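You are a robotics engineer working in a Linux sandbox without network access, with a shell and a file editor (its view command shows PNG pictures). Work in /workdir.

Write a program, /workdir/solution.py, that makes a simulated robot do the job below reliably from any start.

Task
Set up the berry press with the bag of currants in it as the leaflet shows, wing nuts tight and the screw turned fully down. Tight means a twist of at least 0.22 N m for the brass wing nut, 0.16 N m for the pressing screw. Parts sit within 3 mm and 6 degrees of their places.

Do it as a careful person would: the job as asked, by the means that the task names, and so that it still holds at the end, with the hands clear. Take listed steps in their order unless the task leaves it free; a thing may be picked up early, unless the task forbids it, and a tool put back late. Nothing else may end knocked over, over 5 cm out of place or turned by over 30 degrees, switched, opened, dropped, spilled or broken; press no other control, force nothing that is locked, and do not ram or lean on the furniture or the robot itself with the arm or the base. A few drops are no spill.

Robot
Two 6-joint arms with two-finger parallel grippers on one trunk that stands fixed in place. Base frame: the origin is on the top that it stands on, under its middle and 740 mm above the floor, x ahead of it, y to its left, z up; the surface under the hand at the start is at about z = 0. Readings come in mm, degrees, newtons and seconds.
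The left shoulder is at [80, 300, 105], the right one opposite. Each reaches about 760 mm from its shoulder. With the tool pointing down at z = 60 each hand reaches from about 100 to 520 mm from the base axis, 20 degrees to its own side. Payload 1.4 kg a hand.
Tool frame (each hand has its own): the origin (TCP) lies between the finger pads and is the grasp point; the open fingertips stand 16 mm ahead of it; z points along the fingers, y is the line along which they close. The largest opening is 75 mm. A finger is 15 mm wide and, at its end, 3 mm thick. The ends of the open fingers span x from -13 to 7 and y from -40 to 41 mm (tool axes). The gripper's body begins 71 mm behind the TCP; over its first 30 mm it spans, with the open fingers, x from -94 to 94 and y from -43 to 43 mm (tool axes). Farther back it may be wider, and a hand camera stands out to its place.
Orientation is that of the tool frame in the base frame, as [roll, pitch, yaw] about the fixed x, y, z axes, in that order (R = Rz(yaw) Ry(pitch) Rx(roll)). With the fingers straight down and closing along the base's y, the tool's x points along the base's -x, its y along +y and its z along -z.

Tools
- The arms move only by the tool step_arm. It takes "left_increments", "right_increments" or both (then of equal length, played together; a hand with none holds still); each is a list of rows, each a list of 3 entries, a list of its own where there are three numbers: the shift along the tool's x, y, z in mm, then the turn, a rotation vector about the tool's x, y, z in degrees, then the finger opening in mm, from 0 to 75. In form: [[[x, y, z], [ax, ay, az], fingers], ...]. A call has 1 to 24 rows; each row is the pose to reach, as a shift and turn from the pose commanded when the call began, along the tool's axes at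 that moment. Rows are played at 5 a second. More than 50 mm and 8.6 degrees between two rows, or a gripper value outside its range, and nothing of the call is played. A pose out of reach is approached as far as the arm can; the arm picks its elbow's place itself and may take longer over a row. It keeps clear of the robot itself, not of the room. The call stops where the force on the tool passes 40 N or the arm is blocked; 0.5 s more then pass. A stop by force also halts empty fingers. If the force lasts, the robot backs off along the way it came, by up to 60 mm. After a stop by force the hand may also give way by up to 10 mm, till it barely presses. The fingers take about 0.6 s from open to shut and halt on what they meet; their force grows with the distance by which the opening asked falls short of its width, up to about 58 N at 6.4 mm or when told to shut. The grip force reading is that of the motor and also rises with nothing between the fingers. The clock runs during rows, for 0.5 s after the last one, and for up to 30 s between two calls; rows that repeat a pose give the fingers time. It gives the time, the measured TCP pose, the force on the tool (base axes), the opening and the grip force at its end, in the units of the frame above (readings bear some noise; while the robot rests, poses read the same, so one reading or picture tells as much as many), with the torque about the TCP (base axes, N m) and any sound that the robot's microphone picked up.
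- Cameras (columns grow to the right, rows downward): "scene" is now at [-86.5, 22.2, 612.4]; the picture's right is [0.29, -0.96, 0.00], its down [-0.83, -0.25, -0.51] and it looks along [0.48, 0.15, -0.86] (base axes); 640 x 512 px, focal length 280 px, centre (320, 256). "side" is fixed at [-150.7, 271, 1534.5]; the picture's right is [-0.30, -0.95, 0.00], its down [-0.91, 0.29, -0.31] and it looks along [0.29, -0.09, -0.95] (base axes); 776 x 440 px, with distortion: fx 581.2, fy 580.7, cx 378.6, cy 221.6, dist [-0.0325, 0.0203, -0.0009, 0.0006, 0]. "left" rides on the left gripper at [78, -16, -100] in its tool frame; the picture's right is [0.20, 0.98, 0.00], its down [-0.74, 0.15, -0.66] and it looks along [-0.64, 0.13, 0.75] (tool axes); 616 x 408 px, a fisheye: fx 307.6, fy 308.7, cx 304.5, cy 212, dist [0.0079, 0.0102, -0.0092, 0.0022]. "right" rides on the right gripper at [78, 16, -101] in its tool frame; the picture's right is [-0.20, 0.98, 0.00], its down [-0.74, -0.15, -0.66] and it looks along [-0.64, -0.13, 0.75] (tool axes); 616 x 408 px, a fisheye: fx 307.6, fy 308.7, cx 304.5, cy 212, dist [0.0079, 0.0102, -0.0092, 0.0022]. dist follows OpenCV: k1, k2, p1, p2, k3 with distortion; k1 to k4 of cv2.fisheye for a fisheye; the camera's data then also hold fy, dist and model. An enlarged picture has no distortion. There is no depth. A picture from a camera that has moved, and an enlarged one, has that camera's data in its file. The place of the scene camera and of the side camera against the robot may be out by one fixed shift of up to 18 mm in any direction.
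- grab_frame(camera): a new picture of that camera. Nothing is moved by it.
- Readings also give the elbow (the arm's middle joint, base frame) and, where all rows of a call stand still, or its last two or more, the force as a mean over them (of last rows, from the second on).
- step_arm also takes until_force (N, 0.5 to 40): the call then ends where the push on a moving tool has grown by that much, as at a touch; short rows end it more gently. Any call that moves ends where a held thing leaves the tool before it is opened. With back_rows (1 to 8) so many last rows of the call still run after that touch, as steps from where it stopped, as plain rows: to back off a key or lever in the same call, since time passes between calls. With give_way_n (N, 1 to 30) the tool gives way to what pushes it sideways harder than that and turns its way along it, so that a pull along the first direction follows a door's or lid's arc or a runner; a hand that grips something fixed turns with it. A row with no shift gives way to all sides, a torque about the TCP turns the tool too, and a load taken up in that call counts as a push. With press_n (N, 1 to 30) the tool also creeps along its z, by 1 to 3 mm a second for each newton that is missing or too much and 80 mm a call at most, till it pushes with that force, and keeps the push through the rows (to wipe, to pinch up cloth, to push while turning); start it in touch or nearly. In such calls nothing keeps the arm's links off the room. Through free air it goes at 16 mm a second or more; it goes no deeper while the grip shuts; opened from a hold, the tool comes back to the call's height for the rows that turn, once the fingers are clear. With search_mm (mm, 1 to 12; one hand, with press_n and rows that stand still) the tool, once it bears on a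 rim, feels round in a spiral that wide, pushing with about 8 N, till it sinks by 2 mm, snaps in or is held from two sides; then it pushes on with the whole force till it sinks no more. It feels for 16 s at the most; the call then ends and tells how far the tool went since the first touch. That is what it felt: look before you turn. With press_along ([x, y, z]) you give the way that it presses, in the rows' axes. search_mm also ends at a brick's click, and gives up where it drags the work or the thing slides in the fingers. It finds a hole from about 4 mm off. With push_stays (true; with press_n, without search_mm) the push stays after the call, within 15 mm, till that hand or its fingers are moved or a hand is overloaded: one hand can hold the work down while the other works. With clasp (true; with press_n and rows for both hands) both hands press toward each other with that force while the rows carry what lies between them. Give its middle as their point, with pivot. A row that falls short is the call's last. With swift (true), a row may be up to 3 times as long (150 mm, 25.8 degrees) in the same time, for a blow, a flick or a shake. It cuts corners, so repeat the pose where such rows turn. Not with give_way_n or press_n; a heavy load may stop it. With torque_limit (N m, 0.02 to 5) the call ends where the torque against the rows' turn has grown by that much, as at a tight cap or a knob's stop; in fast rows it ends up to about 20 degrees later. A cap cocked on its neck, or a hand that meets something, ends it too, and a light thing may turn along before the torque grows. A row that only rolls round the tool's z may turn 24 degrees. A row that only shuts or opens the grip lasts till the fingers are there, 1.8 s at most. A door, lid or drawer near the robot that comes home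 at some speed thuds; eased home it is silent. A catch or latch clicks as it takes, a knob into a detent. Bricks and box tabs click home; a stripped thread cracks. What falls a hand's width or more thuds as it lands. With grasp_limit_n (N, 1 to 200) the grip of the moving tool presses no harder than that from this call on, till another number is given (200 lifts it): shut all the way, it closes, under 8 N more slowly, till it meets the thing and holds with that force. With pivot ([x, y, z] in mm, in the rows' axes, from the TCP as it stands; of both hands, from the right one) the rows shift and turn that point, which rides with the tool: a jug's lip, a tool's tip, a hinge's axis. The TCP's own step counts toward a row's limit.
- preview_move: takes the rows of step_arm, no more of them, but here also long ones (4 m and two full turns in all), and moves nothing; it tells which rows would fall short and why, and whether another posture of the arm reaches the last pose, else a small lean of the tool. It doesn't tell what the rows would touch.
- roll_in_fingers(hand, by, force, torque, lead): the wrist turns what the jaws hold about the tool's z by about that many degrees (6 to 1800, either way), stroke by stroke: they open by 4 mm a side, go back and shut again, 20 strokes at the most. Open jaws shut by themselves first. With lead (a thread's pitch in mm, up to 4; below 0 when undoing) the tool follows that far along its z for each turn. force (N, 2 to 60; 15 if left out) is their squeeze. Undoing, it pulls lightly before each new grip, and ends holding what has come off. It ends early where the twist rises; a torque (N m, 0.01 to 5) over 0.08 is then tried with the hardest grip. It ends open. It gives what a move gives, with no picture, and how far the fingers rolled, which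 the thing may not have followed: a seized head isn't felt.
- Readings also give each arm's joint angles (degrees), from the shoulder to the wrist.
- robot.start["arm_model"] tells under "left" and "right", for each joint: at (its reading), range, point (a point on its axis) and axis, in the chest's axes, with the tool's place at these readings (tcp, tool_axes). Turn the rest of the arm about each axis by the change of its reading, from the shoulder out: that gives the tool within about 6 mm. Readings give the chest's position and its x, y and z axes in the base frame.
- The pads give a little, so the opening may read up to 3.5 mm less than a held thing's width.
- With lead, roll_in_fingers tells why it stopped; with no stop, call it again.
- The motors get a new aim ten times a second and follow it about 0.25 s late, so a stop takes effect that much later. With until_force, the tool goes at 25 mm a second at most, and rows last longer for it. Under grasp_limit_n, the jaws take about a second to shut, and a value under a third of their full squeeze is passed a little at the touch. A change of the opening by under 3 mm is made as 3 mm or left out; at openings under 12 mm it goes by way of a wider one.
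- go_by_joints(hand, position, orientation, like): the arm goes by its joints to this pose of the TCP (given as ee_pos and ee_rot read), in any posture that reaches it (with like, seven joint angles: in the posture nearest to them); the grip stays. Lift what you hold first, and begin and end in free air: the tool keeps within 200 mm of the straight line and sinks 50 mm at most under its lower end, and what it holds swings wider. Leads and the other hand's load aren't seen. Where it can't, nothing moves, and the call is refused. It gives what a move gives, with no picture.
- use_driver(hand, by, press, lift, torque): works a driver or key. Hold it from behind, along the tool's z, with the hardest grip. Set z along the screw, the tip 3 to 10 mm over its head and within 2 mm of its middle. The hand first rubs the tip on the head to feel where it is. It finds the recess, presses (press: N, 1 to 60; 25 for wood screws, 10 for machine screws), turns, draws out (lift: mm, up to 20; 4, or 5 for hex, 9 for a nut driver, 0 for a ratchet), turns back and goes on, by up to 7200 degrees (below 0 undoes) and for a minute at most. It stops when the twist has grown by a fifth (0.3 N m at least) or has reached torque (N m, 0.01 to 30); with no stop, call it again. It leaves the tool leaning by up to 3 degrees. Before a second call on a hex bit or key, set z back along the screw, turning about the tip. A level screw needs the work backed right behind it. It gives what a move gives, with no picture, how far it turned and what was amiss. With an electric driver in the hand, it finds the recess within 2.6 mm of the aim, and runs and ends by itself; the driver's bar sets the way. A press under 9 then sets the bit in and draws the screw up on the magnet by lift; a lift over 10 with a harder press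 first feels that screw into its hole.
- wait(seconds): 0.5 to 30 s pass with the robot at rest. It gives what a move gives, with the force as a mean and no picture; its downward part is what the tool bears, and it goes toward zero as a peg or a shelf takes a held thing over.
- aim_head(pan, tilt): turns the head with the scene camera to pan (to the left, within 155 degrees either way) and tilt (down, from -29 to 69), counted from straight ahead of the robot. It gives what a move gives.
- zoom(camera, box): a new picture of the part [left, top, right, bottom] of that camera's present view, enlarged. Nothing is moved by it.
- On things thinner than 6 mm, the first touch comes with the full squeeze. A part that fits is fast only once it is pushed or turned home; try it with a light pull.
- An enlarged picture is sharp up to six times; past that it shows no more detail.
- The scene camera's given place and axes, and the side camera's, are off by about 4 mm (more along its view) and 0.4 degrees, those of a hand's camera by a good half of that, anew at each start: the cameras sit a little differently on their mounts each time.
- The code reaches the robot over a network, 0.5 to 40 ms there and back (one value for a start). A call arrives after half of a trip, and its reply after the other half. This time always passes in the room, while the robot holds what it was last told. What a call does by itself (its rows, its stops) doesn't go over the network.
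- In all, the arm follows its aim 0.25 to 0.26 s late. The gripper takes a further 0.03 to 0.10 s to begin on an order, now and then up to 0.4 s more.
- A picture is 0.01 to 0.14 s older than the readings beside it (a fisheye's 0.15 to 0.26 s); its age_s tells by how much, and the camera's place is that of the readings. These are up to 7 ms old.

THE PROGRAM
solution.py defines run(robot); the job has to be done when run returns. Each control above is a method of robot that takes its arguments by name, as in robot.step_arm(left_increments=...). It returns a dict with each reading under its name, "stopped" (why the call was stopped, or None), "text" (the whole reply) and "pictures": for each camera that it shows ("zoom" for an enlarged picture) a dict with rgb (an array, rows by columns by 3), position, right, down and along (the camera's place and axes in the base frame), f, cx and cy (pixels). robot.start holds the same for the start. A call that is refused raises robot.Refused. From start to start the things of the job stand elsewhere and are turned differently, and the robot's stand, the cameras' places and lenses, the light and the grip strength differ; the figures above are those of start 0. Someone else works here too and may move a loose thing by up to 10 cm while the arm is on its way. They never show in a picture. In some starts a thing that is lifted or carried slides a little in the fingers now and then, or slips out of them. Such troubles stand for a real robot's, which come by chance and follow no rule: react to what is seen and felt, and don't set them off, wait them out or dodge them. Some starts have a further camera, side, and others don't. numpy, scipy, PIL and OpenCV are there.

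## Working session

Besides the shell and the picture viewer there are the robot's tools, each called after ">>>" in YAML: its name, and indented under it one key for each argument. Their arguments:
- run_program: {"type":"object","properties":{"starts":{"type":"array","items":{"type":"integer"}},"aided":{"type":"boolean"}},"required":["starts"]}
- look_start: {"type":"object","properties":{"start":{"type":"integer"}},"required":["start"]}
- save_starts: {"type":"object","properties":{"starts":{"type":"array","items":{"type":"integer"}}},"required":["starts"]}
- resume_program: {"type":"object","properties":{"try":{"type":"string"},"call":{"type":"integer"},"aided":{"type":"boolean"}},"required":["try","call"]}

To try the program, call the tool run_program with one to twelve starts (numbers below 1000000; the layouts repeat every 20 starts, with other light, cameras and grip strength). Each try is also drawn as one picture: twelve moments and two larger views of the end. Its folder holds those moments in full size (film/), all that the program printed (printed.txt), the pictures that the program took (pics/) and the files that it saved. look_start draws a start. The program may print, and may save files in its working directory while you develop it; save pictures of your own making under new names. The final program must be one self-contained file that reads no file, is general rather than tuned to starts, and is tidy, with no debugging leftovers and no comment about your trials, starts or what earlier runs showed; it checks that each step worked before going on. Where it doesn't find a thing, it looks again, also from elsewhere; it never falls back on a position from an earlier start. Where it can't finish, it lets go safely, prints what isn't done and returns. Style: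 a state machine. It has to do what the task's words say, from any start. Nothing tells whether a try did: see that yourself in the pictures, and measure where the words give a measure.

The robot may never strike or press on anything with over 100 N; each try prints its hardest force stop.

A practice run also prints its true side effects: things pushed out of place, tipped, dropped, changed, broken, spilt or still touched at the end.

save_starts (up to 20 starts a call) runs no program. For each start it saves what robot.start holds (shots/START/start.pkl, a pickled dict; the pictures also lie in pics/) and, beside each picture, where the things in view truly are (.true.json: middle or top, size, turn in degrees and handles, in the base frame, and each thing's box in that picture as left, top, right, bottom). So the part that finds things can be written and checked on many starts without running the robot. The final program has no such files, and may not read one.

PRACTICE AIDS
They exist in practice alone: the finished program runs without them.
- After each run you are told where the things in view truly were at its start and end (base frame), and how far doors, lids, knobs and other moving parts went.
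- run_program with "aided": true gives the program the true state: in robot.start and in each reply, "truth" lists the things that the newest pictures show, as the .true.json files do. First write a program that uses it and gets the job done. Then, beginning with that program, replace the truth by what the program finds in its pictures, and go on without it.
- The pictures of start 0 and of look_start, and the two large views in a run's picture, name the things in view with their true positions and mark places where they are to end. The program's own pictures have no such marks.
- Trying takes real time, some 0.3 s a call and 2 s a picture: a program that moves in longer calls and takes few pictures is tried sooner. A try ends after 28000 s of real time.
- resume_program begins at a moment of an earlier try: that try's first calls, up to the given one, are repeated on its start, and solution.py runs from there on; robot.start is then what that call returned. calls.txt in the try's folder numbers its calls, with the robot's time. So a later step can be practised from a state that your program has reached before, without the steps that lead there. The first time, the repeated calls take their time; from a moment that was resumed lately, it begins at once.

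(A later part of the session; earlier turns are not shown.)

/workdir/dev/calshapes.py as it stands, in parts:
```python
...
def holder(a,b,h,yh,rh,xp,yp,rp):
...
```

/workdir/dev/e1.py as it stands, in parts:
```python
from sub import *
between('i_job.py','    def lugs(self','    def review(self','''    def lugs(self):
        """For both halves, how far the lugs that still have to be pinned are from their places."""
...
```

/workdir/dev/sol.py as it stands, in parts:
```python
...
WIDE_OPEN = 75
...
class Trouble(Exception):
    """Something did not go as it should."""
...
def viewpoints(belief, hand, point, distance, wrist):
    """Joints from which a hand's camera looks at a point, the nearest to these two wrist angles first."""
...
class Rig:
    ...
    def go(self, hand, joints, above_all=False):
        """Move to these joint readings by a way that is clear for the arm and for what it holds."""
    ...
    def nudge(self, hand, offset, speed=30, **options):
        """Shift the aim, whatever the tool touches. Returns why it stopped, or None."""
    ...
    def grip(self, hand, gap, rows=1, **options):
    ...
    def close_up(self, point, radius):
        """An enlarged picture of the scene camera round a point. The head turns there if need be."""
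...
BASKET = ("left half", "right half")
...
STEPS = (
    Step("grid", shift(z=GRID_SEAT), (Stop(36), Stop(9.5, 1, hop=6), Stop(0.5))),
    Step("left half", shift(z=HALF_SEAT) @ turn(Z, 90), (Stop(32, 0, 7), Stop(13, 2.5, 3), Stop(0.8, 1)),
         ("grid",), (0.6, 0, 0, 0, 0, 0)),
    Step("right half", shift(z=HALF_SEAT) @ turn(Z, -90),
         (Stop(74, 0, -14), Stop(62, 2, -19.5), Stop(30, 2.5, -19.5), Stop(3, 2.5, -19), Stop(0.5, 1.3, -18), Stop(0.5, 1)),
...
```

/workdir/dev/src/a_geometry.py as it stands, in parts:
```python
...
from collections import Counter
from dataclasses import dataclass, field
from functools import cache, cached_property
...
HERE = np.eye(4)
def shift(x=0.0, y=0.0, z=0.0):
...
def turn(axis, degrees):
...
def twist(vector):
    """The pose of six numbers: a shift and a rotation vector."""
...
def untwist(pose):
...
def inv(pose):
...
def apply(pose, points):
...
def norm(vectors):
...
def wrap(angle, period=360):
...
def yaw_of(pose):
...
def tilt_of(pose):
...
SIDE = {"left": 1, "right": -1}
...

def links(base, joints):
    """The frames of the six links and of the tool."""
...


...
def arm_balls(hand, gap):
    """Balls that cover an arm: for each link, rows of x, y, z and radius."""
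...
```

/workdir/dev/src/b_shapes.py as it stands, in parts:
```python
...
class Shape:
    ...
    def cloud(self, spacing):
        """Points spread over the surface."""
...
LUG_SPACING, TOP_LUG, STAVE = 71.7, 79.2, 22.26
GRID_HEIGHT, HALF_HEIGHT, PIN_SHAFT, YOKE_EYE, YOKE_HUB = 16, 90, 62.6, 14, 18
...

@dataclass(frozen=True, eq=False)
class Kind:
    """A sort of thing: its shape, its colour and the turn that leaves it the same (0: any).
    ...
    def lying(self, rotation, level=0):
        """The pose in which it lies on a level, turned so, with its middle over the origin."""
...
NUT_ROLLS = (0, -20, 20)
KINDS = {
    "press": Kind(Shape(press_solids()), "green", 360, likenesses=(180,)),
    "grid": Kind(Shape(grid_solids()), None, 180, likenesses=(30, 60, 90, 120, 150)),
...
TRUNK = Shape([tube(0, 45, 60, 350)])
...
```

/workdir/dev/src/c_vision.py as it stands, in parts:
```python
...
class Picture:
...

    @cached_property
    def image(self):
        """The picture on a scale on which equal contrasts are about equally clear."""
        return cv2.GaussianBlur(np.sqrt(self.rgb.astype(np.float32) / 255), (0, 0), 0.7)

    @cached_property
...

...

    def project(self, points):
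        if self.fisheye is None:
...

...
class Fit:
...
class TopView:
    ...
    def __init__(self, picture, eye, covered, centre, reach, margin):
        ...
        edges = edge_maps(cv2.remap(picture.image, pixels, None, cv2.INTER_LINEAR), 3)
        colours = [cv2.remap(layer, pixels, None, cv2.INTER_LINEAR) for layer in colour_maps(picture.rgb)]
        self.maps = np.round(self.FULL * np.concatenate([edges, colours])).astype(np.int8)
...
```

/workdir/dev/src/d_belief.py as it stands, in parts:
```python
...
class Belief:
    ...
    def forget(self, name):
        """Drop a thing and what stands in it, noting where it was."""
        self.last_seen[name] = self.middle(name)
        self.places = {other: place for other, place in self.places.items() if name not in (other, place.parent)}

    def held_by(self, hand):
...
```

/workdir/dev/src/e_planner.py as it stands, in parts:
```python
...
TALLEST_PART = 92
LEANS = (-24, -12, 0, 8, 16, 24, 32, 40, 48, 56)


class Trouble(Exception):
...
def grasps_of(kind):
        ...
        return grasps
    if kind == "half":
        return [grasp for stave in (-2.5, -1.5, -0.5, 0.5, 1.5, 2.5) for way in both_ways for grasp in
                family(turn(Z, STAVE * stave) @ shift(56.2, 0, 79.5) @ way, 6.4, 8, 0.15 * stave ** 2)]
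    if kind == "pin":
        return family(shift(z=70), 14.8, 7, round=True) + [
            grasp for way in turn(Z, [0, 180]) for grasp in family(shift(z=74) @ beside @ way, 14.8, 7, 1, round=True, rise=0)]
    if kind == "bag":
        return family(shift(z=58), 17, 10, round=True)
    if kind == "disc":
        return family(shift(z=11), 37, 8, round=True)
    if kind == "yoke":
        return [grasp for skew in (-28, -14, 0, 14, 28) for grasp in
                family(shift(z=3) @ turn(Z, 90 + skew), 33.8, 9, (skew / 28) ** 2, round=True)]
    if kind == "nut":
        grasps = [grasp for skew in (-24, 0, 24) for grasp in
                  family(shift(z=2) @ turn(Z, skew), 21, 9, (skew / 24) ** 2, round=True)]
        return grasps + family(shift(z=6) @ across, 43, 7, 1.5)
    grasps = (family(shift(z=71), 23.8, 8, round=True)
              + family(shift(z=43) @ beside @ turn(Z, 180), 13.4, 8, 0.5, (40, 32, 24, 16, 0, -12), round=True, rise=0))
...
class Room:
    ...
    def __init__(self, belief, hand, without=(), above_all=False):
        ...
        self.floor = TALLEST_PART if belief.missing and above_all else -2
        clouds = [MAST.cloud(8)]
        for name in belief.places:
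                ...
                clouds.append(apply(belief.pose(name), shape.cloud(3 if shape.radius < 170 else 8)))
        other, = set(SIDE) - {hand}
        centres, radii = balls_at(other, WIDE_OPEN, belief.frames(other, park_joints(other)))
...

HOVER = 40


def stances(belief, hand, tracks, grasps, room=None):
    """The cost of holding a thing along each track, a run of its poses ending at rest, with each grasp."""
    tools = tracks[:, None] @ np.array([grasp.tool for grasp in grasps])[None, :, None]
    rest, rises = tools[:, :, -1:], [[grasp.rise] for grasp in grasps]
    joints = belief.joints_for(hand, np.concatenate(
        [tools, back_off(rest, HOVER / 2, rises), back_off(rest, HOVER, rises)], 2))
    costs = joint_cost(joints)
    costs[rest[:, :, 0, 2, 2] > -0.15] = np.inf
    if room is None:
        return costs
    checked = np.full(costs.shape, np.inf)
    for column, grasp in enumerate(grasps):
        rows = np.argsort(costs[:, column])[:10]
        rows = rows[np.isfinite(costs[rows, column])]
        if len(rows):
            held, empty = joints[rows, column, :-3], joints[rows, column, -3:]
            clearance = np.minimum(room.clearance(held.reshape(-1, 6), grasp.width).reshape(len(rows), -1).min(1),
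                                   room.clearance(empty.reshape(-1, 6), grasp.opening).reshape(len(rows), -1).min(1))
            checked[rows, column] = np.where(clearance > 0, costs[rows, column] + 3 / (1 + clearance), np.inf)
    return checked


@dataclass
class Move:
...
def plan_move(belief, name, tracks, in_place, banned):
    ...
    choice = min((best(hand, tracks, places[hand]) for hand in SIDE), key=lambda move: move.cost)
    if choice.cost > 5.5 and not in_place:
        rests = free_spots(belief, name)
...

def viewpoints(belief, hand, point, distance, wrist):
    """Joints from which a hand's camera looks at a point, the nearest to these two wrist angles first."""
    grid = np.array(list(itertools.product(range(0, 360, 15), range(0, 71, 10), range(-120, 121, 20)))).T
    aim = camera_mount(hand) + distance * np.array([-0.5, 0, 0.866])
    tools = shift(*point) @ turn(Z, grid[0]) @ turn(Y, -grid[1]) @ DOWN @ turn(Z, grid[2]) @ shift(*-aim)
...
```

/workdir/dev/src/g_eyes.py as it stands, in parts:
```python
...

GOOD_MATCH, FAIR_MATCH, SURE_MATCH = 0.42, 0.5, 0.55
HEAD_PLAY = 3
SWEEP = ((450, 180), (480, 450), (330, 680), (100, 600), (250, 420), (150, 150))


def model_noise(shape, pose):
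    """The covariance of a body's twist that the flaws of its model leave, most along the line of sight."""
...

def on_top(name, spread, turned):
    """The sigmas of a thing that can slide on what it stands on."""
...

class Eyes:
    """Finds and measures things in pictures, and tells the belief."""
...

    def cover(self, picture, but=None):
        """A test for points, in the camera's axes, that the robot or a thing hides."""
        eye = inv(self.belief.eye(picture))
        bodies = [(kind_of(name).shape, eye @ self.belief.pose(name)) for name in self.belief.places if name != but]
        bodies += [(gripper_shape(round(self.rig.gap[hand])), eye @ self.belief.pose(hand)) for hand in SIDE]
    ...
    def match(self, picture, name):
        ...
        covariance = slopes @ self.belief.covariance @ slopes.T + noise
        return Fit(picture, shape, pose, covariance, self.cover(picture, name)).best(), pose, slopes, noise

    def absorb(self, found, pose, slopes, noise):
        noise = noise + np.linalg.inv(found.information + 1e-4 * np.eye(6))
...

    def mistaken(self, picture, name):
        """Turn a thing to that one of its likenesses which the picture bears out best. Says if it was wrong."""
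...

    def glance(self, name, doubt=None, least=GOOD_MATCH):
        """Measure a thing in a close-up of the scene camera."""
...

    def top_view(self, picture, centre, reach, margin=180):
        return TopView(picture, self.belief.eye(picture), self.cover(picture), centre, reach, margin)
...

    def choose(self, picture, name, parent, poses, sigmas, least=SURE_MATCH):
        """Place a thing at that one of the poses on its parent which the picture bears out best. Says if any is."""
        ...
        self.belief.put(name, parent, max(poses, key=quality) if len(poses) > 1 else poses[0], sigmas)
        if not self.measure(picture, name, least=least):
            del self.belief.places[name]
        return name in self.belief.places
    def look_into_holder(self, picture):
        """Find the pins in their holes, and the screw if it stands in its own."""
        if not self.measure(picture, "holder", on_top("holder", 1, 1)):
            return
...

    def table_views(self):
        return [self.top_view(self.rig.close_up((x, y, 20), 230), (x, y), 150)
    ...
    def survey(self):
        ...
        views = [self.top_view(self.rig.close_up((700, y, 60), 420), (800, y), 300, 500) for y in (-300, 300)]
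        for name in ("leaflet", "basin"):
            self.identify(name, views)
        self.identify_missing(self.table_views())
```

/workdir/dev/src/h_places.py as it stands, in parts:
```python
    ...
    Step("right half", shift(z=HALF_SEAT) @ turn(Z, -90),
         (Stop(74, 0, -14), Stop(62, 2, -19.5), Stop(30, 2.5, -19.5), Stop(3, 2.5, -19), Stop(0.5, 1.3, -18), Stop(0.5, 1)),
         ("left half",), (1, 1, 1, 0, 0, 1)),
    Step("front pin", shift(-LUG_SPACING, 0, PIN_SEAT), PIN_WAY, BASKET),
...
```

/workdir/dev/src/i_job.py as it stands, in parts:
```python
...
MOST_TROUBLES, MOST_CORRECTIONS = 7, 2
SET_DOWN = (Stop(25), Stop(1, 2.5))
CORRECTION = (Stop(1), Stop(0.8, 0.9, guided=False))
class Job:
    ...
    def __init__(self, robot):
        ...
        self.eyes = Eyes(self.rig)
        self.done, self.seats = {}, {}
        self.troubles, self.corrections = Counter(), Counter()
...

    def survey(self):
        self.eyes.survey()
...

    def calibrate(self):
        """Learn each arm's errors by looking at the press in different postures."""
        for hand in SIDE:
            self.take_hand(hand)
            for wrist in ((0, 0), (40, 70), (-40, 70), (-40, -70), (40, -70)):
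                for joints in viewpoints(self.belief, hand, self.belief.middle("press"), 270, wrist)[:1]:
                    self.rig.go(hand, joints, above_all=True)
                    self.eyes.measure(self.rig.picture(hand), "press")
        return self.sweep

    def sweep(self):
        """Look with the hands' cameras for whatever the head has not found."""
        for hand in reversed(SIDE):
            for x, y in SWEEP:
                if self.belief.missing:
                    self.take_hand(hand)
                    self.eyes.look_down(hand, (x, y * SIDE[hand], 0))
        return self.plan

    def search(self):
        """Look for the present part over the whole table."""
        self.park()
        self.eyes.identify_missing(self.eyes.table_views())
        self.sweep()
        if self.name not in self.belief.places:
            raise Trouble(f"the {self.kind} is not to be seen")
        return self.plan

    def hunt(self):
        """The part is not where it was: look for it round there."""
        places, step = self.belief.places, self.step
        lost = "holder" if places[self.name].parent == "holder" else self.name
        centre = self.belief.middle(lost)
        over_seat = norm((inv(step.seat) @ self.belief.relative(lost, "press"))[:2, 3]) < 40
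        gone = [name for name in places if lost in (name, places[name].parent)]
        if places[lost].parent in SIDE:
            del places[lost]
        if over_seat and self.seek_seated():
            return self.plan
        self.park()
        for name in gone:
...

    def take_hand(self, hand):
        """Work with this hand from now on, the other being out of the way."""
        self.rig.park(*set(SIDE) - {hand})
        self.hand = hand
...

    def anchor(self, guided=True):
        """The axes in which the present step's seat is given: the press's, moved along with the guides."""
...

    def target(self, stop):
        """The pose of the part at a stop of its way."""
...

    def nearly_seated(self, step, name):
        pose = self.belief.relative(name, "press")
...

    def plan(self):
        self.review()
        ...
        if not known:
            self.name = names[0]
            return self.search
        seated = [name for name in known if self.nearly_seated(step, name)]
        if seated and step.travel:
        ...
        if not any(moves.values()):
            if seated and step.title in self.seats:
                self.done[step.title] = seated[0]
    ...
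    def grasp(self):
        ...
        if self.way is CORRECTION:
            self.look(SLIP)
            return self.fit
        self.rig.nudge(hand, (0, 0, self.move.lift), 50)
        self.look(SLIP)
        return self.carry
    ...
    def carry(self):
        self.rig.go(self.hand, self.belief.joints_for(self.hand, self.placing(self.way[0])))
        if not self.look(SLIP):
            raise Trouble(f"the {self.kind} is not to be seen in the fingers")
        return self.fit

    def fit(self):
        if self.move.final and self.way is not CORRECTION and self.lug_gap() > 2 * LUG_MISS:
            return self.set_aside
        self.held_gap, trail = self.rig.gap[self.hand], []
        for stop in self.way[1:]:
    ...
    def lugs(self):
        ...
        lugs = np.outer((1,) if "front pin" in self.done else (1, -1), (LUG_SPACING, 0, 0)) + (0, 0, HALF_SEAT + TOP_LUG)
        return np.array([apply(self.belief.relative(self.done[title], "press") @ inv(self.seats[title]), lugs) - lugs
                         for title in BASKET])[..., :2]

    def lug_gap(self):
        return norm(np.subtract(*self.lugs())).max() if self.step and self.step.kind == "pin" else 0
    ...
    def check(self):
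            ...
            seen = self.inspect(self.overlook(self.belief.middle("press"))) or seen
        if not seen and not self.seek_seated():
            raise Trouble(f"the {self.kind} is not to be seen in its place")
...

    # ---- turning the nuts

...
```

```bash
cd /workdir/dev && cat sub.py && python3 - <<'EOF'
from sub import *
sub('d_belief.py','''        self.last_seen[name] = self.middle(name)
        self.places = {other: place for other, place in self.places.items() if name not in (other, place.parent)}
''','''        gone = {other: self.middle(other) for other, place in self.places.items() if name in (other, place.parent)}
        self.last_seen.update(gone)
        for other in gone:
            del self.places[other]
''')
sub('e_planner.py','''    if kind == "half":
        return [grasp for stave in (-2.5, -1.5, -0.5, 0.5, 1.5, 2.5) for way in both_ways for grasp in
                family(turn(Z, STAVE * stave) @ shift(56.2, 0, 79.5) @ way, 6.4, 8, 0.15 * stave ** 2)]
    if kind == "pin":
        return family(shift(z=70), 14.8, 7, round=True) + [
            grasp for way in turn(Z, [0, 180]) for grasp in family(shift(z=74) @ beside @ way, 14.8, 7, 1, round=True, rise=0)]
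''','''    if kind == "half":
        grasps = []
        for stave, way in itertools.product(np.arange(-3.5, 4), both_ways):
            wall, by_lug = turn(Z, STAVE * stave) @ shift(56.2) @ way, abs(stave) > 3
            grasps += family(shift(z=81 if by_lug else 79.5) @ wall, 6.4, 8, 0.15 * stave ** 2 + 2 * by_lug)
            if abs(stave) > 2:
                grasps += family(shift(z=10.5) @ turn(X, 180) @ wall, 6.4, 8, 1, STEEP_LEANS)
        return grasps
    if kind == "pin":
        grasps = family(shift(z=70), 14.8, 7, round=True)
        for way, (height, width, cost) in itertools.product(turn(Z, [0, 180]), ((74, 14.8, 1), (35, 7, 3))):
            grasps += family(shift(z=height) @ beside @ way, width, 7, cost, STEEP_LEANS, round=True, rise=0)
        return grasps
''')
sub('e_planner.py','''        return grasps + family(shift(z=6) @ across, 43, 7, 1.5)
''','''        for roll, way in itertools.product(NUT_ROLLS, both_ways):
            on_side = shift(z=11.5) @ turn(Z, -roll) @ turn(X, -90) @ shift(z=-9.5) @ way
            grasps += family(on_side, 42 * np.cos(np.radians(roll)), 7, 2, STEEP_LEANS, round=True, rise=0)
        return grasps + family(shift(z=6) @ across, 43, 7, 1.5)
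''')
sub('e_planner.py','''LEANS = (-24, -12, 0, 8, 16, 24, 32, 40, 48, 56)
''','''LEANS = (-24, -12, 0, 8, 16, 24, 32, 40, 48, 56)
STEEP_LEANS = (-56, -44, -32, -16, 0, 16, 32, 44, 56)
''')
sub('e_planner.py','clouds = [MAST.cloud(8)]','clouds = [MAST.cloud(8), TRUNK.cloud(8)]')
between('e_planner.py','def stances(','@dataclass\nclass Move','''def stances(belief, hand, tracks, grasps, room=None):
    """The cost of holding a thing along each track, a run of its poses ending at rest, with each grasp."""
    costs = np.full((len(tracks), len(grasps)), np.inf)
    for column, grasp in enumerate(grasps):
        rests, balls = tracks[:, -1] @ grasp.tool, arm_balls(hand, round(grasp.opening))[6]
        rows = np.flatnonzero(rests[:, 2, 2] < -0.15)
        rows = rows[(rests[rows, 2, :3] @ balls[:, :3].T - balls[:, 3]).min(1) + rests[rows, 2, 3] > -2]
        if not len(rows):
            continue
        hovers = [back_off(rests[rows, None], distance, grasp.rise) for distance in (HOVER / 2, HOVER)]
        joints = belief.joints_for(hand, np.concatenate([tracks[rows] @ grasp.tool, *hovers], 1))
        strain = joint_cost(joints)
        best = np.argsort(strain)[:min(np.isfinite(strain).sum(), 10)]
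        if room is None:
            costs[rows, column] = strain
        elif len(best):
            clearance = np.minimum(*(room.clearance(part.reshape(-1, 6), gap).reshape(len(best), -1).min(1) for part, gap
                                     in ((joints[best, :-3], grasp.width), (joints[best, -3:], grasp.opening))))
            costs[rows[best], column] = np.where(clearance > 0, strain[best] + 3 / (1 + abs(clearance)), np.inf)
    return costs


''')
between('e_planner.py','    if choice.cost > 5.5 and not in_place:','def viewpoints','''    goals = {hand: places[hand].min(0) for hand in SIDE}
    for rest in () if in_place else kind.rests:
        if choice.cost < (5.5 if rest is kind.rests[0] else np.inf):
            break
        stops = np.array([raised(spot @ turns, [25, 0]) for spot in free_spots(belief, name, rest)]).reshape(-1, len(turns), 2, 4, 4)
        rough = {hand: stances(belief, hand, stops.reshape(-1, 2, 4, 4), grasps).reshape(-1, len(turns), len(grasps)).min(1)
                 for hand in SIDE}
        first = np.min([rough[hand] + picks[hand].min(0) for hand in SIDE], (0, 2))
        second = np.min([rough[hand] + own + goals[hand] for hand in SIDE], (0, 2))
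        for stop in stops[np.argsort(first + second)[:min(np.isfinite(first + second).sum(), 8)]]:
            there = {hand: stances(belief, hand, stop, grasps, rooms[hand]) for hand in SIDE}
            move = min((best(hand, stop, there[hand]) for hand in SIDE), key=lambda move: move.cost)
            onward = min((there[hand].min(0) + own + goals[hand]).min() for hand in SIDE)
            move.cost, move.final = REGRASP + 0.5 * move.cost + onward, False
            choice = min(choice, move, key=lambda move: move.cost)
        goals = {hand: np.minimum(goals[hand], (rough[hand] + second[:, None]).min(0, initial=np.inf) + REGRASP) for hand in SIDE}
    return choice if np.isfinite(choice.cost) else None


def plan_rest(belief, name, hand, grasp):
    """A move that sets the held thing down on the table, or None."""
    for rest in kind_of(name).rests:
        spots = (free_spots(belief, name, rest)[:, None] @ symmetries(kind_of(name))).reshape(-1, 4, 4)
        costs = stances(belief, hand, raised(spots, [25, 0]), [grasp], Room(belief, hand))[:, 0]
        if np.isfinite(costs).any():
            return Move(hand, grasp, HERE, spots[costs.argmin()], 25, costs.min(), False)
    return None


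def free_spots(belief, name, rest):
    """Poses in which a thing could be set down, turned so, on a clear part of the table."""
    kind, press = kind_of(name), belief.pose("press")
    others = [apply(belief.pose(other), kind_of(other).shape.cloud(8))[:, :2] for other in belief.places if other != name]
    spots = np.array(list(itertools.product(range(120, 500, 50), range(-550, 551, 50))))
    spots = spots[abs(spots[:, 1] - press[1, 3]) < 500]
    clear = cKDTree(np.vstack(others + [MAST.cloud(8)[:, :2]])).query(spots)[0] > kind.shape.radius + 22
    spots = spots[clear][np.argsort(norm(spots[clear] - (250, 0)))[:24]]
    yaws = turn(Z, np.arange(0, 360 if tilt_of(rest) else kind.period or 1, 30))
    return (shift(*spots.T)[:, None] @ yaws @ kind.lying(rest)).reshape(-1, 4, 4)


''')
sub('e_planner.py','HOVER = 40\n','HOVER, REGRASP = 40, 2.5\n')
sub('e_planner.py','np.array([-0.5, 0, 0.866])','np.array([-0.41, 0, 0.91])')
sub('h_places.py','''Stop(0.5, 1.3, -18), Stop(0.5, 1)),
         ("left half",), (1, 1, 1, 0, 0, 1)),''','''Stop(0.5, 1.3, -18),
          Stop(0.5, 1.1, -0.3)), ("left half",), (0.8, 0.5, 1, 0, 0, 0.6)),''')
EOF
grep -n "rests" src/*.py | head -20; python3 -c "
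import numpy as np
exec(open('src/a_geometry.py').read()+open('src/b_shapes.py').read())
for k in ('pin','screw','nut','half','grid'):
    for r in KINDS[k].rests: print(k,np.round(KINDS[k].lying(r)[:3,3],1),round(float(tilt_of(r))), len(KINDS[k].attitudes))
"; grep -n "rests\|def centred" -A2 src_bak4/b_shapes.py src_bak4/c_vision.py | head -40
```

```text
def sub(f,a,b,cnt=1):
    s=open('/workdir/dev/src/'+f).read(); assert s.count(a)>=1,(f,a); open('/workdir/dev/src/'+f,'w').write(s.replace(a,b) if cnt==0 else s.replace(a,b,cnt))
def between(f,a,b,new):
    s=open('/workdir/dev/src/'+f).read(); i=s.index(a); j=s.index(b,i); open('/workdir/dev/src/'+f,'w').write(s[:i]+new+s[j:])
src/b_shapes.py:165:    Its rests are the turns in which it can lie on the table, from the usual one to the most upset.
src/b_shapes.py:171:    rests: tuple = (HERE,)
src/e_planner.py:195:        rests, balls = tracks[:, -1] @ grasp.tool, arm_balls(hand, round(grasp.opening))[6]
src/e_planner.py:196:        rows = np.flatnonzero(rests[:, 2, 2] < -0.15)
src/e_planner.py:197:        rows = rows[(rests[rows, 2, :3] @ balls[:, :3].T - balls[:, 3]).min(1) + rests[rows, 2, 3] > -2]
src/e_planner.py:200:        hovers = [back_off(rests[rows, None], distance, grasp.rise) for distance in (HOVER / 2, HOVER)]
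src/e_planner.py:256:    for rest in () if in_place else kind.rests:
src/e_planner.py:257:        if choice.cost < (5.5 if rest is kind.rests[0] else np.inf):
src/e_planner.py:276:    for rest in kind_of(name).rests:
src/f_rig.py:96:        """In free air, where the tool rests shows where its command aims, but for the scatter of friction."""
src/g_eyes.py:120:                      for rest in range(len(kind.rests)) for score, pose in view.search(kind, rest) if score > 0.3]
pin [ 0.  40.9  3.5] 86 9
screw [ 0.  42.9  6.7] 86 88
nut [0. 0. 0.] 0 47
nut [ 0.  11.  10.5] 90 47
nut [ 0.  11.  10.5] 90 47
nut [ 0.  11.  10.5] 90 47
nut [ 0.   8.4 15.8] 130 47
nut [ 0.  0. 22.] 180 47
half [-26.9   0.    0. ] 0 272
half [-45.    0.   61.8] 90 272
half [45.  0.  8.] 90 272
half [-26.9   0.   90. ] 180 272
grid [0. 0. 0.] 0 49
src_bak4/b_shapes.py:170:    rests: tuple = (HERE,)
src_bak4/b_shapes.py-171-    squeeze: float = 60
src_bak4/b_shapes.py-172-    clarity: float = 1
--
src_bak4/c_vision.py:256:def centred(kind, rest):
src_bak4/c_vision.py-257-    """The pose of a thing that lies on the table with its middle over the origin."""
src_bak4/c_vision.py:258:    middle = apply(kind.rests[rest], [kind.shape.centre])[0]
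src_bak4/c_vision.py:259:    return shift(-middle[0], -middle[1]) @ kind.rests[rest]
src_bak4/c_vision.py-260-
src_bak4/c_vision.py-261-
--
src_bak4/c_vision.py:301:        period = kind.period if abs(kind.rests[rest][2, 2]) > 0.999 else 360
src_bak4/c_vision.py-302-        yaws = np.linspace(0, period, int(period * min(kind.shape.radius, 100) / 400) + 1, endpoint=False)
src_bak4/c_vision.py-303-        eye = self.eye - (*cell, 0)
```

```bash
cd /workdir/dev && python3 - <<'EOF'
from sub import *
sub('g_eyes.py','''HEAD_PLAY = 3
''','''HEAD_PLAY = 3
LEANING = np.array([3, 3, 3, 6, 6, 6])
LEDGES = (0, 10, 40, 105, 127)
TILES = tuple((x, y) for y in range(600, -601, -300) for x in (190, 490))
''')
between('g_eyes.py','def on_top(','class Eyes','''def on_top(spread, turned):
    """The sigmas of a thing that can slide on what it stands on."""
    return np.array([spread, spread, 0, 0, 0, turned])


@dataclass
class Guess:
    """Where a picture suggests that a thing lies: flat on the table, or leaning on something."""
    score: float
    pose: np.ndarray
    picture: Picture
    leaning: bool = False
    quality: float = 0


''')
sub('g_eyes.py','def cover(self, picture, but=None):','def cover(self, picture, but=()):')
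sub('g_eyes.py','for name in self.belief.places if name != but]','for name in self.belief.places if name not in but]')
sub('g_eyes.py','''        return Fit(picture, shape, pose, covariance, self.cover(picture, name)).best(), pose, slopes, noise
''','''        found = Fit(picture, shape, pose, covariance, self.cover(picture, [name])).best()
        if found and not kind_of(name).period:
            found.information[5] = found.information[:, 5] = 0
        return found, pose, slopes, noise
''')
between('g_eyes.py','    def mistaken(','    def glance','''    def mistaken(self, picture, name, fallen=False):
        """Turn a thing to that one of its likenesses which the picture bears out best. Says if it was wrong."""
        kind, place, before = kind_of(name), self.belief.places[name], self.belief.covariance.copy()
        remainder, turns = place.remainder, list(turn(Z, kind.likenesses))
        if fallen and kind is KINDS["half"]:
            turns.append(shift(z=HALF_HEIGHT) @ turn(X, 180))
        self.belief.loosen(name, on_top(1.5, 6))

        def quality(other):
            place.remainder = remainder @ other
            found = self.match(picture, name)[0]
            return found.quality - 0.02 * (other is not HERE) if found else 0

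        best = max([HERE, *turns], key=quality) if turns else HERE
        place.remainder = remainder @ best
        if best is HERE:
            self.belief.covariance = before
        else:
            self.measure(picture, name)
        return best is not HERE

''')
between('g_eyes.py','    def top_view(','    def choose','''    def top_view(self, picture, centre, reach, margin=180, but=()):
        return TopView(picture, self.belief.eye(picture), self.cover(picture, but), centre, reach, margin)

    def spacing(self, name):
        """A measure of how far the points of a missing thing, at a pose, would be from the other things."""
        tree = cKDTree(np.vstack([apply(self.belief.pose(other), kind_of(other).shape.cloud(3)) for other in self.belief.places]))
        return lambda pose: tree.query(apply(pose, kind_of(name).shape.cloud(7)), distance_upper_bound=15)[0]

    def suppose(self, name, guess):
        """Put a thing where it is guessed to be, and fit it to the picture."""
        self.belief.put(name, "table", guess.pose, LEANING if guess.leaning else on_top(5, 5))
        sight = self.belief.middle(name) - self.belief.eye(guess.picture)[:3, 3]
        self.belief.loosen_along(name, 12 * guess.leaning * sight / norm(sight))
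        return self.match(guess.picture, name)

    def sift(self, name, guesses):
        """Those guesses that their pictures bear out."""
        for guess in guesses:
            found = self.suppose(name, guess)[0]
            guess.quality = found.quality / kind_of(name).clarity - 0.04 * guess.leaning if found else 0
            del self.belief.places[name]
        return [guess for guess in guesses if guess.quality >= SURE_MATCH]

    def adopt(self, name, guesses):
        """Place a thing by the best of the guesses. Says if there is any."""
        if not guesses:
            return False
        guess = max(guesses, key=lambda guess: guess.score + guess.quality)
        match, picture = self.suppose(name, guess), guess.picture
        self.belief.loosen(name, on_top(40, 20))
        self.absorb(*match)
        self.mistaken(picture, name)
        self.belief.loosen(name, on_top(HEAD_PLAY, 1) * (picture.camera == "scene"))
        if name == "holder":
            self.look_into_holder(picture if picture.camera != "scene" else
                                  self.rig.close_up(self.belief.middle(name) + (0, 0, 20), 100))
        return True

    def identify(self, name, views):
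        """Find a missing thing that lies in its usual way on the table."""
        kind, spacing = kind_of(name), self.spacing(name)
        guesses = [Guess(score, pose, view.picture) for view in views
                   for score, pose in view.search(kind, kind.lying(kind.rests[0])) if score > LIKELY]
        guesses = [guess for guess in ranked(guesses)[:40] if (spacing(guess.pose) < 5).mean() < 0.2]
        if self.adopt(name, self.sift(name, guesses[:5])):
            for view in views:
                body = (kind.shape, inv(self.belief.eye(view.picture)) @ self.belief.pose(name))
                view.hide(lambda points: hidden(points, [body]))

    def discover(self, name, picture, point):
        """Look round a point for a missing thing, however it lies and whatever it lies on. Says if it was found."""
        kind, spacing = kind_of(name), self.spacing(name)
        unlike = [other for other in self.belief.places if other == "press" or kind_of(other).colour != kind.colour]
        view = self.top_view(picture, point, 150, but=unlike if kind.colour else ())
        found = [(Guess(score, pose, picture, level > 0), level) for rest, level in itertools.product(kind.rests, LEDGES)
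                 for score, pose in view.search(kind, kind.lying(rest, level)) if score > 0.6 * LIKELY]
        guesses = ranked(guess for guess, level in found if not level or spacing(guess.pose).min() < 12)
        likely = [guess for guess in guesses[:6] if guess.score > LIKELY]
        good = self.sift(name, likely + [replace(guess, leaning=True) for guess in likely if not guess.leaning])
        if name != "holder" and all(guess.quality < CONVINCING for guess in good):
            spots = []
            for guess in guesses:
                spot = apply(guess.pose, [kind.shape.centre])[0]
                if len(spots) < 2 and all(norm(view.seen_at(spot, 0) - view.seen_at(other, 0)) > 40 for other, _ in spots):
                    spots.append((spot, apply(guess.pose, kind.shape.corners)[:, 2].min()))
            leaning = ranked(Guess(*view.search_cell(kind, kind.lying(attitude, level), spot, 24)[0], picture, True)
                             for spot, level in spots for attitude in kind.attitudes)
            good += self.sift(name, [guess for guess in leaning[:8] if guess.score > LIKELY])
        return self.adopt(name, good)

    def identify_missing(self, views):
        for name in THINGS:
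            if name in self.belief.missing and ("holder" in self.belief.places or not name.startswith("pin")):
                self.identify(name, views)

    def look_from(self, hand, point, distance, wrist=(0, 0)):
        """A picture of a point from above, between a hand's open fingers. None if the hand can't get there."""
        for joints in viewpoints(self.belief, hand, point, distance, wrist)[:1]:
            self.rig.go(hand, joints, above_all=True)
            if self.rig.asked_gap[hand] < WIDE_OPEN:
                self.rig.grip(hand, WIDE_OPEN)
            return self.rig.picture(hand)
        return None

    def take_stock(self, picture, point):
        """Measure the known things round a point, and look for those that are missing from the holder."""
        for name in list(self.belief.places):
            if name in THINGS and norm(self.belief.middle(name) - point) < 250:
                self.measure(picture, name, least=SURE_MATCH)
                if name == "holder":
                    self.look_into_holder(picture)

''')
sub('g_eyes.py','''class Eyes:''','''def ranked(guesses):
    return sorted(guesses, key=lambda guess: -guess.score)


class Eyes:''')
sub('g_eyes.py','GOOD_MATCH, FAIR_MATCH, SURE_MATCH = 0.42, 0.5, 0.55','GOOD_MATCH, FAIR_MATCH, SURE_MATCH, CONVINCING = 0.42, 0.5, 0.55, 0.68\nLIKELY = 0.3')
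sub('g_eyes.py','on_top("holder", 1, 1)','on_top(1, 1)')
between('g_eyes.py','    def table_views','    def survey','')
sub('g_eyes.py','''        for name in ("leaflet", "basin"):
            self.identify(name, views)
        self.identify_missing(self.table_views())''','''        for name in ("leaflet", "basin"):
            if name not in self.belief.places:
                self.identify(name, views)
        self.identify_missing([self.top_view(self.rig.close_up((*tile, 20), 230), tile, 150) for tile in TILES])''')
sub('a_geometry.py','from dataclasses import dataclass, field','from dataclasses import dataclass, field, replace')

between('i_job.py','    def calibrate(','    def take_hand','''    def calibrate(self):
        """Learn each arm's errors by looking at the press in different postures."""
        for hand, wrist in itertools.product(SIDE, WRISTS):
            if picture := self.look_from(hand, self.belief.middle("press"), 270, wrist):
                self.eyes.measure(picture, "press")
        return self.sweep

    def sweep(self):
        """Look with the hands' cameras for whatever the head has not found."""
        for hand, (x, y) in itertools.product(reversed(SIDE), SWEEP):
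            point = np.array([x, y * SIDE[hand], 0])
            if self.belief.missing and (picture := self.look_from(hand, point, 330)):
                self.eyes.take_stock(picture, point)
                self.eyes.identify_missing([self.eyes.top_view(picture, point, 170)])
        return self.plan

    def hunt(self):
        """The part is not where it was thought to be. It may have fallen into its place, or gone with the holder."""
        if self.belief.places[self.name].parent == "holder":
            self.name = "holder"
        over_seat = norm((inv(self.step.seat) @ self.belief.relative(self.name, "press"))[:2, 3]) < 40
        self.belief.forget(self.name)
        return self.audit if over_seat and self.seek_seated() else self.search

    def search(self):
        """Look for the missing part: from several sides where it was last seen, then farther and farther off."""
        centre = self.belief.last_seen.get(self.name, self.belief.middle("press")) * (1, 1, 0)
        near, far = hands_near(centre)
        lookouts = [(near, centre, WRISTS[0]), ("scene", centre, None), (near, centre, WRISTS[1]),
                    (near, centre, WRISTS[3]), (far, centre, WRISTS[0])]
        lookouts += sorted([("scene", np.array([x, y, 0]), None) for x, y in TILES]
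                           + [(hand, np.array([x, y * SIDE[hand], 0]), WRISTS[0]) for hand in SIDE for x, y in SWEEP],
                           key=lambda lookout: norm(lookout[1] - centre))
        for camera, point, wrist in lookouts:
            if camera == "scene":
                self.park()
                picture = self.rig.close_up(point + (0, 0, 20), 230)
            elif picture := self.look_from(camera, point, 330, wrist):
                self.eyes.take_stock(picture, point)
            if self.name in self.belief.places or picture and self.eyes.discover(self.name, picture, point) and self.confirm():
                return self.audit
        raise Trouble(f"the {self.kind} is not to be seen")

    def confirm(self):
        """Look closely, from two sides, at the part that seems to be found. Says if it is."""
        seen = []
        for hand, wrist in itertools.product(hands_near(self.belief.middle(self.name)), (WRISTS[2], WRISTS[4], WRISTS[0])):
            if sum(seen) < 2 and len(seen) < 3 and (picture := self.look_from(hand, self.belief.middle(self.name), 250, wrist)):
                seen.append(self.eyes.follow(picture, self.name, None, LEANING))
                self.eyes.mistaken(picture, self.name, fallen=True)
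        if seen and sum(seen) < min(len(seen), 2):
            del self.belief.places[self.name]
        return self.name in self.belief.places

    def audit(self):
        """See that the basket's halves still stand in their places, as long as no pin holds them."""
        titles = [title for title in BASKET if title in self.done and "front pin" not in self.done]
        picture = titles and self.overlook(self.belief.middle("press"))
        for title in titles:
            if not self.watch(picture, self.done[title]):
                self.name = self.done.pop(title)
                return self.hunt
        return self.plan

    def look_from(self, hand, point, distance, wrist=WRISTS[0]):
        if not len(viewpoints(self.belief, hand, point, distance, wrist)):
            return None
        self.take_hand(hand)
        return self.eyes.look_from(hand, point, distance, wrist)

    def overlook(self, point):
        """A picture from above of a point of the press."""
        point = (*point[:2], max(point[2] + 20, 120))
        picture = self.look_from(self.hand, point, 230) or self.look_from(*set(SIDE) - {self.hand}, point, 230)
        picture = picture or self.rig.picture(self.hand)
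        self.eyes.measure(picture, "press")
        return picture

    def seek_seated(self):
        """Look from above for the part in its place. Says if it is there."""
        picture = self.overlook((self.anchor() @ self.step.seat)[:3, 3])
        yaws = np.arange(0, 180, 30) if kind_of(self.name).period == 180 else [0]
        return self.find_seated(picture, -np.arange(0, self.step.travel + 2, 4), yaws, FAIR_MATCH)

''')
EOF
grep -n "on_top(" src/i_job.py
```

```text
230:            seen = self.eyes.measure(picture, parent, on_top(parent, doubt, doubt) * (parent == "holder"))
232:        return self.eyes.measure(picture, self.name, on_top(self.name, doubt, doubt))
273:        return self.eyes.follow(picture, name, on_top(name, 0.3, 0.2), on_top(name, 1, 1) * (4 if "half" in name else 1))
590:            if not self.eyes.glance(self.name, on_top(self.name, 3, 10)):
```

```bash
cd /workdir/dev && python3 - <<'EOF'
from sub import *
between('g_eyes.py','    def look_from(','    def take_stock','')
sub('g_eyes.py','''    def absorb(self''','''    def tinted(self, picture, name):
        """Whether a thing shows its colour where it is thought to be."""
        kind = kind_of(name)
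        points = apply(inv(self.belief.eye(picture)) @ self.belief.pose(name), kind.shape.cloud(kind.shape.radius / 8))
        pixels = picture.project(points)
        columns, rows = pixels[picture.shows(pixels) & ~self.cover(picture)(points)].round().astype(int).T
        return not kind.colour or picture.colours[COLOURS.index(kind.colour), rows, columns].sum() > LEAST_TINT * len(rows)

    def absorb(self''')
sub('g_eyes.py','LIKELY = 0.3','LIKELY, LEAST_TINT = 0.3, 0.3')
sub('g_eyes.py','''        if not self.measure(picture, name, least=least):
            del''','''        if not (self.measure(picture, name, least=least) and self.tinted(picture, name)):
            del''')
sub('c_vision.py','''    def project(self''','''    @cached_property
    def colours(self):
        return colour_maps(self.rgb)

    def project(self''')
sub('c_vision.py','for layer in colour_maps(picture.rgb)]','for layer in picture.colours]')
between('i_job.py','    def look_from(','    def take_hand','''    def look_from(self, hand, point, distance, wrist=WRISTS[0]):
        """A picture of a point from above, between a hand's open fingers. None if the hand can't get there."""
        for joints in viewpoints(self.belief, hand, point, distance, wrist)[:1]:
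            self.take_hand(hand)
            self.rig.go(hand, joints, above_all=True)
            if self.rig.asked_gap[hand] < WIDE_OPEN:
                self.rig.grip(hand, WIDE_OPEN)
            return self.rig.picture(hand)
        return None

    def overlook(self, point):
        """A picture from above of a point of the press."""
        point = (*point[:2], max(point[2] + 20, 120))
        picture = self.look_from(self.hand, point, 230) or self.look_from(other_hand(self.hand), point, 230)
        return picture or self.rig.picture(self.hand)

    def seek_seated(self):
        """Look from above for the part in its place. Says if it is there."""
        picture = self.overlook((self.anchor() @ self.step.seat)[:3, 3])
        self.eyes.measure(picture, "press")
        yaws = np.arange(0, 180, 30) if kind_of(self.name).period == 180 else [0]
        heights = np.arange(PIN_SHAFT // 4 * 4 * (self.kind == "pin"), -self.step.travel - 2, -4)
        return self.find_seated(picture, heights, yaws, FAIR_MATCH)

''')
sub('i_job.py','self.rig.park(*set(SIDE) - {hand})','self.rig.park(other_hand(hand))')
sub('e_planner.py','other, = set(SIDE) - {hand}','other = other_hand(hand)')
sub('a_geometry.py','''def links(''','''def other_hand(hand):
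    return "right" if hand == "left" else "left"


def hands_near(point):
    return ("left", "right") if point[1] > 0 else ("right", "left")


def links(''')
sub('i_job.py','''SET_DOWN =''','''WRISTS = ((0, 0), (40, 70), (-40, 70), (-40, -70), (40, -70))
SET_DOWN =''')
sub('i_job.py','seen.append(self.eyes.follow(picture, self.name, None, LEANING))','seen.append(self.eyes.follow(picture, self.name, None, LEANING) and self.eyes.tinted(picture, self.name))')
sub('i_job.py','''        """See that the basket's halves still stand in their places, as long as no pin holds them."""
''','''        """The part is found. See if it is in its place, and if the halves that no pin holds yet have kept theirs."""
        self.tick_off()
''')
sub('i_job.py','self.done, self.seats = {}, {}','self.done = {}')
between('i_job.py','    def anchor(','    def target','''    def misfit(self, title):
        """The motion, in the press's axes, from a step's nearest seat to where its part is."""
        seats, pose = next(step.seats for step in STEPS if step.title == title), self.belief.relative(self.done[title], "press")
        return pose @ inv(seats[abs(wrap(yaw_of(seats) - yaw_of(pose))).argmin()])

    def anchor(self, guided=True):
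        """The axes in which the present step's seat is given: the press's, moved along with the guides."""
        pivot = shift(*self.step.seat[:3, 3])
        errors = [untwist(inv(pivot) @ self.misfit(guide) @ pivot) for guide in self.step.guides if guided]
        error = twist(np.mean(errors or [np.zeros(6)], 0) * self.step.shares)
        return self.belief.pose("press") @ pivot @ error @ inv(pivot)

''')
between('i_job.py','    def nearly_seated(','    def plan(','''    def nearly_seated(self, name):
        """Whether a part is so near the present step's seat that it only has to be set right."""
        step, pose = self.step, inv(self.step.seat) @ self.belief.relative(name, "press")
        return (name.startswith(step.kind) and -step.travel - 6 < pose[2, 3] < step.way[1].up
                and norm(pose[:2, 3]) < (30 if step.kind == "half" else 9)
                and tilt_of(pose) < (2.5 if step.kind in ("grid", "half") else 15)
                and (step.kind != "half" or abs(yaw_of(pose)) < 45))

''')
sub('i_job.py','''            self.name = names[0]
''','''            self.name = "holder" if "holder" in self.belief.missing else names[0]
''')
sub('i_job.py','if self.nearly_seated(step, name)]','if self.nearly_seated(name)]')
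sub('i_job.py','if seated and step.title in self.seats:','if seated and self.corrections[step.title]:')
sub('i_job.py','on_top(parent, doubt, doubt)','on_top(doubt, doubt)')
sub('i_job.py','self.eyes.measure(picture, self.name, on_top(self.name, doubt, doubt))','self.eyes.follow(picture, self.name, on_top(doubt, doubt), LEANING)')
sub('i_job.py','on_top(name, 0.3, 0.2), on_top(name, 1, 1)','on_top(0.3, 0.2), on_top(1, 1)')
sub('i_job.py','on_top(self.name, 3, 10)','on_top(3, 10)')
between('i_job.py','        return np.array([apply(self.belief.relative(self.done[title]','    def lug_gap','''        return np.array([apply(self.misfit(title), lugs) - lugs for title in BASKET])[..., :2]

''')
between('i_job.py','        if not seen and not self.seek_seated():','    # ---- turning the nuts','''        if not seen:
            return self.hunt
        self.tick_off()
        return self.plan

    def tick_off(self):
        """Count the step as done if its part is in its place. The review tells if it has to be set right."""
        if self.nearly_seated(self.name) and not self.step.travel:
            self.done[self.step.title] = self.name

''')
sub('i_job.py','''            self.look(SLIP)
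            if self.way is CORRECTION:
                return self.release
''','''            if not self.look(SLIP):
                grasp = self.move.grasp
                self.belief.put(self.name, hand, inv(grasp.tool), 2 * SLIP, inv(grasp.tool) @ grasp.frame @ shift())
                self.look(SLIP)
            if self.way is CORRECTION:
                return self.release
            self.rig.nudge(hand, (0, 0, 15))
''')
EOF
sed -i 's/inv(grasp.tool) @ grasp.frame @ shift())/inv(grasp.tool) @ grasp.frame)/' src/i_job.py; grep -n "def check" -A14 src/i_job.py
```

```text
408:    def check(self):
409-        """See that the part has come to rest in its place, and that those before it have kept theirs."""
410-        seen = self.inspect(self.rig.picture(self.hand))
411-        if self.kind == "pin":
412-            seen = self.inspect(self.overlook(self.belief.middle("press"))) or seen
413-        if not seen:
414-            return self.hunt
415-        self.tick_off()
416-        return self.plan
417-
418-    def tick_off(self):
419-        """Count the step as done if its part is in its place. The review tells if it has to be set right."""
420-        if self.nearly_seated(self.name) and not self.step.travel:
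421-            self.done[self.step.title] = self.name
422-
```

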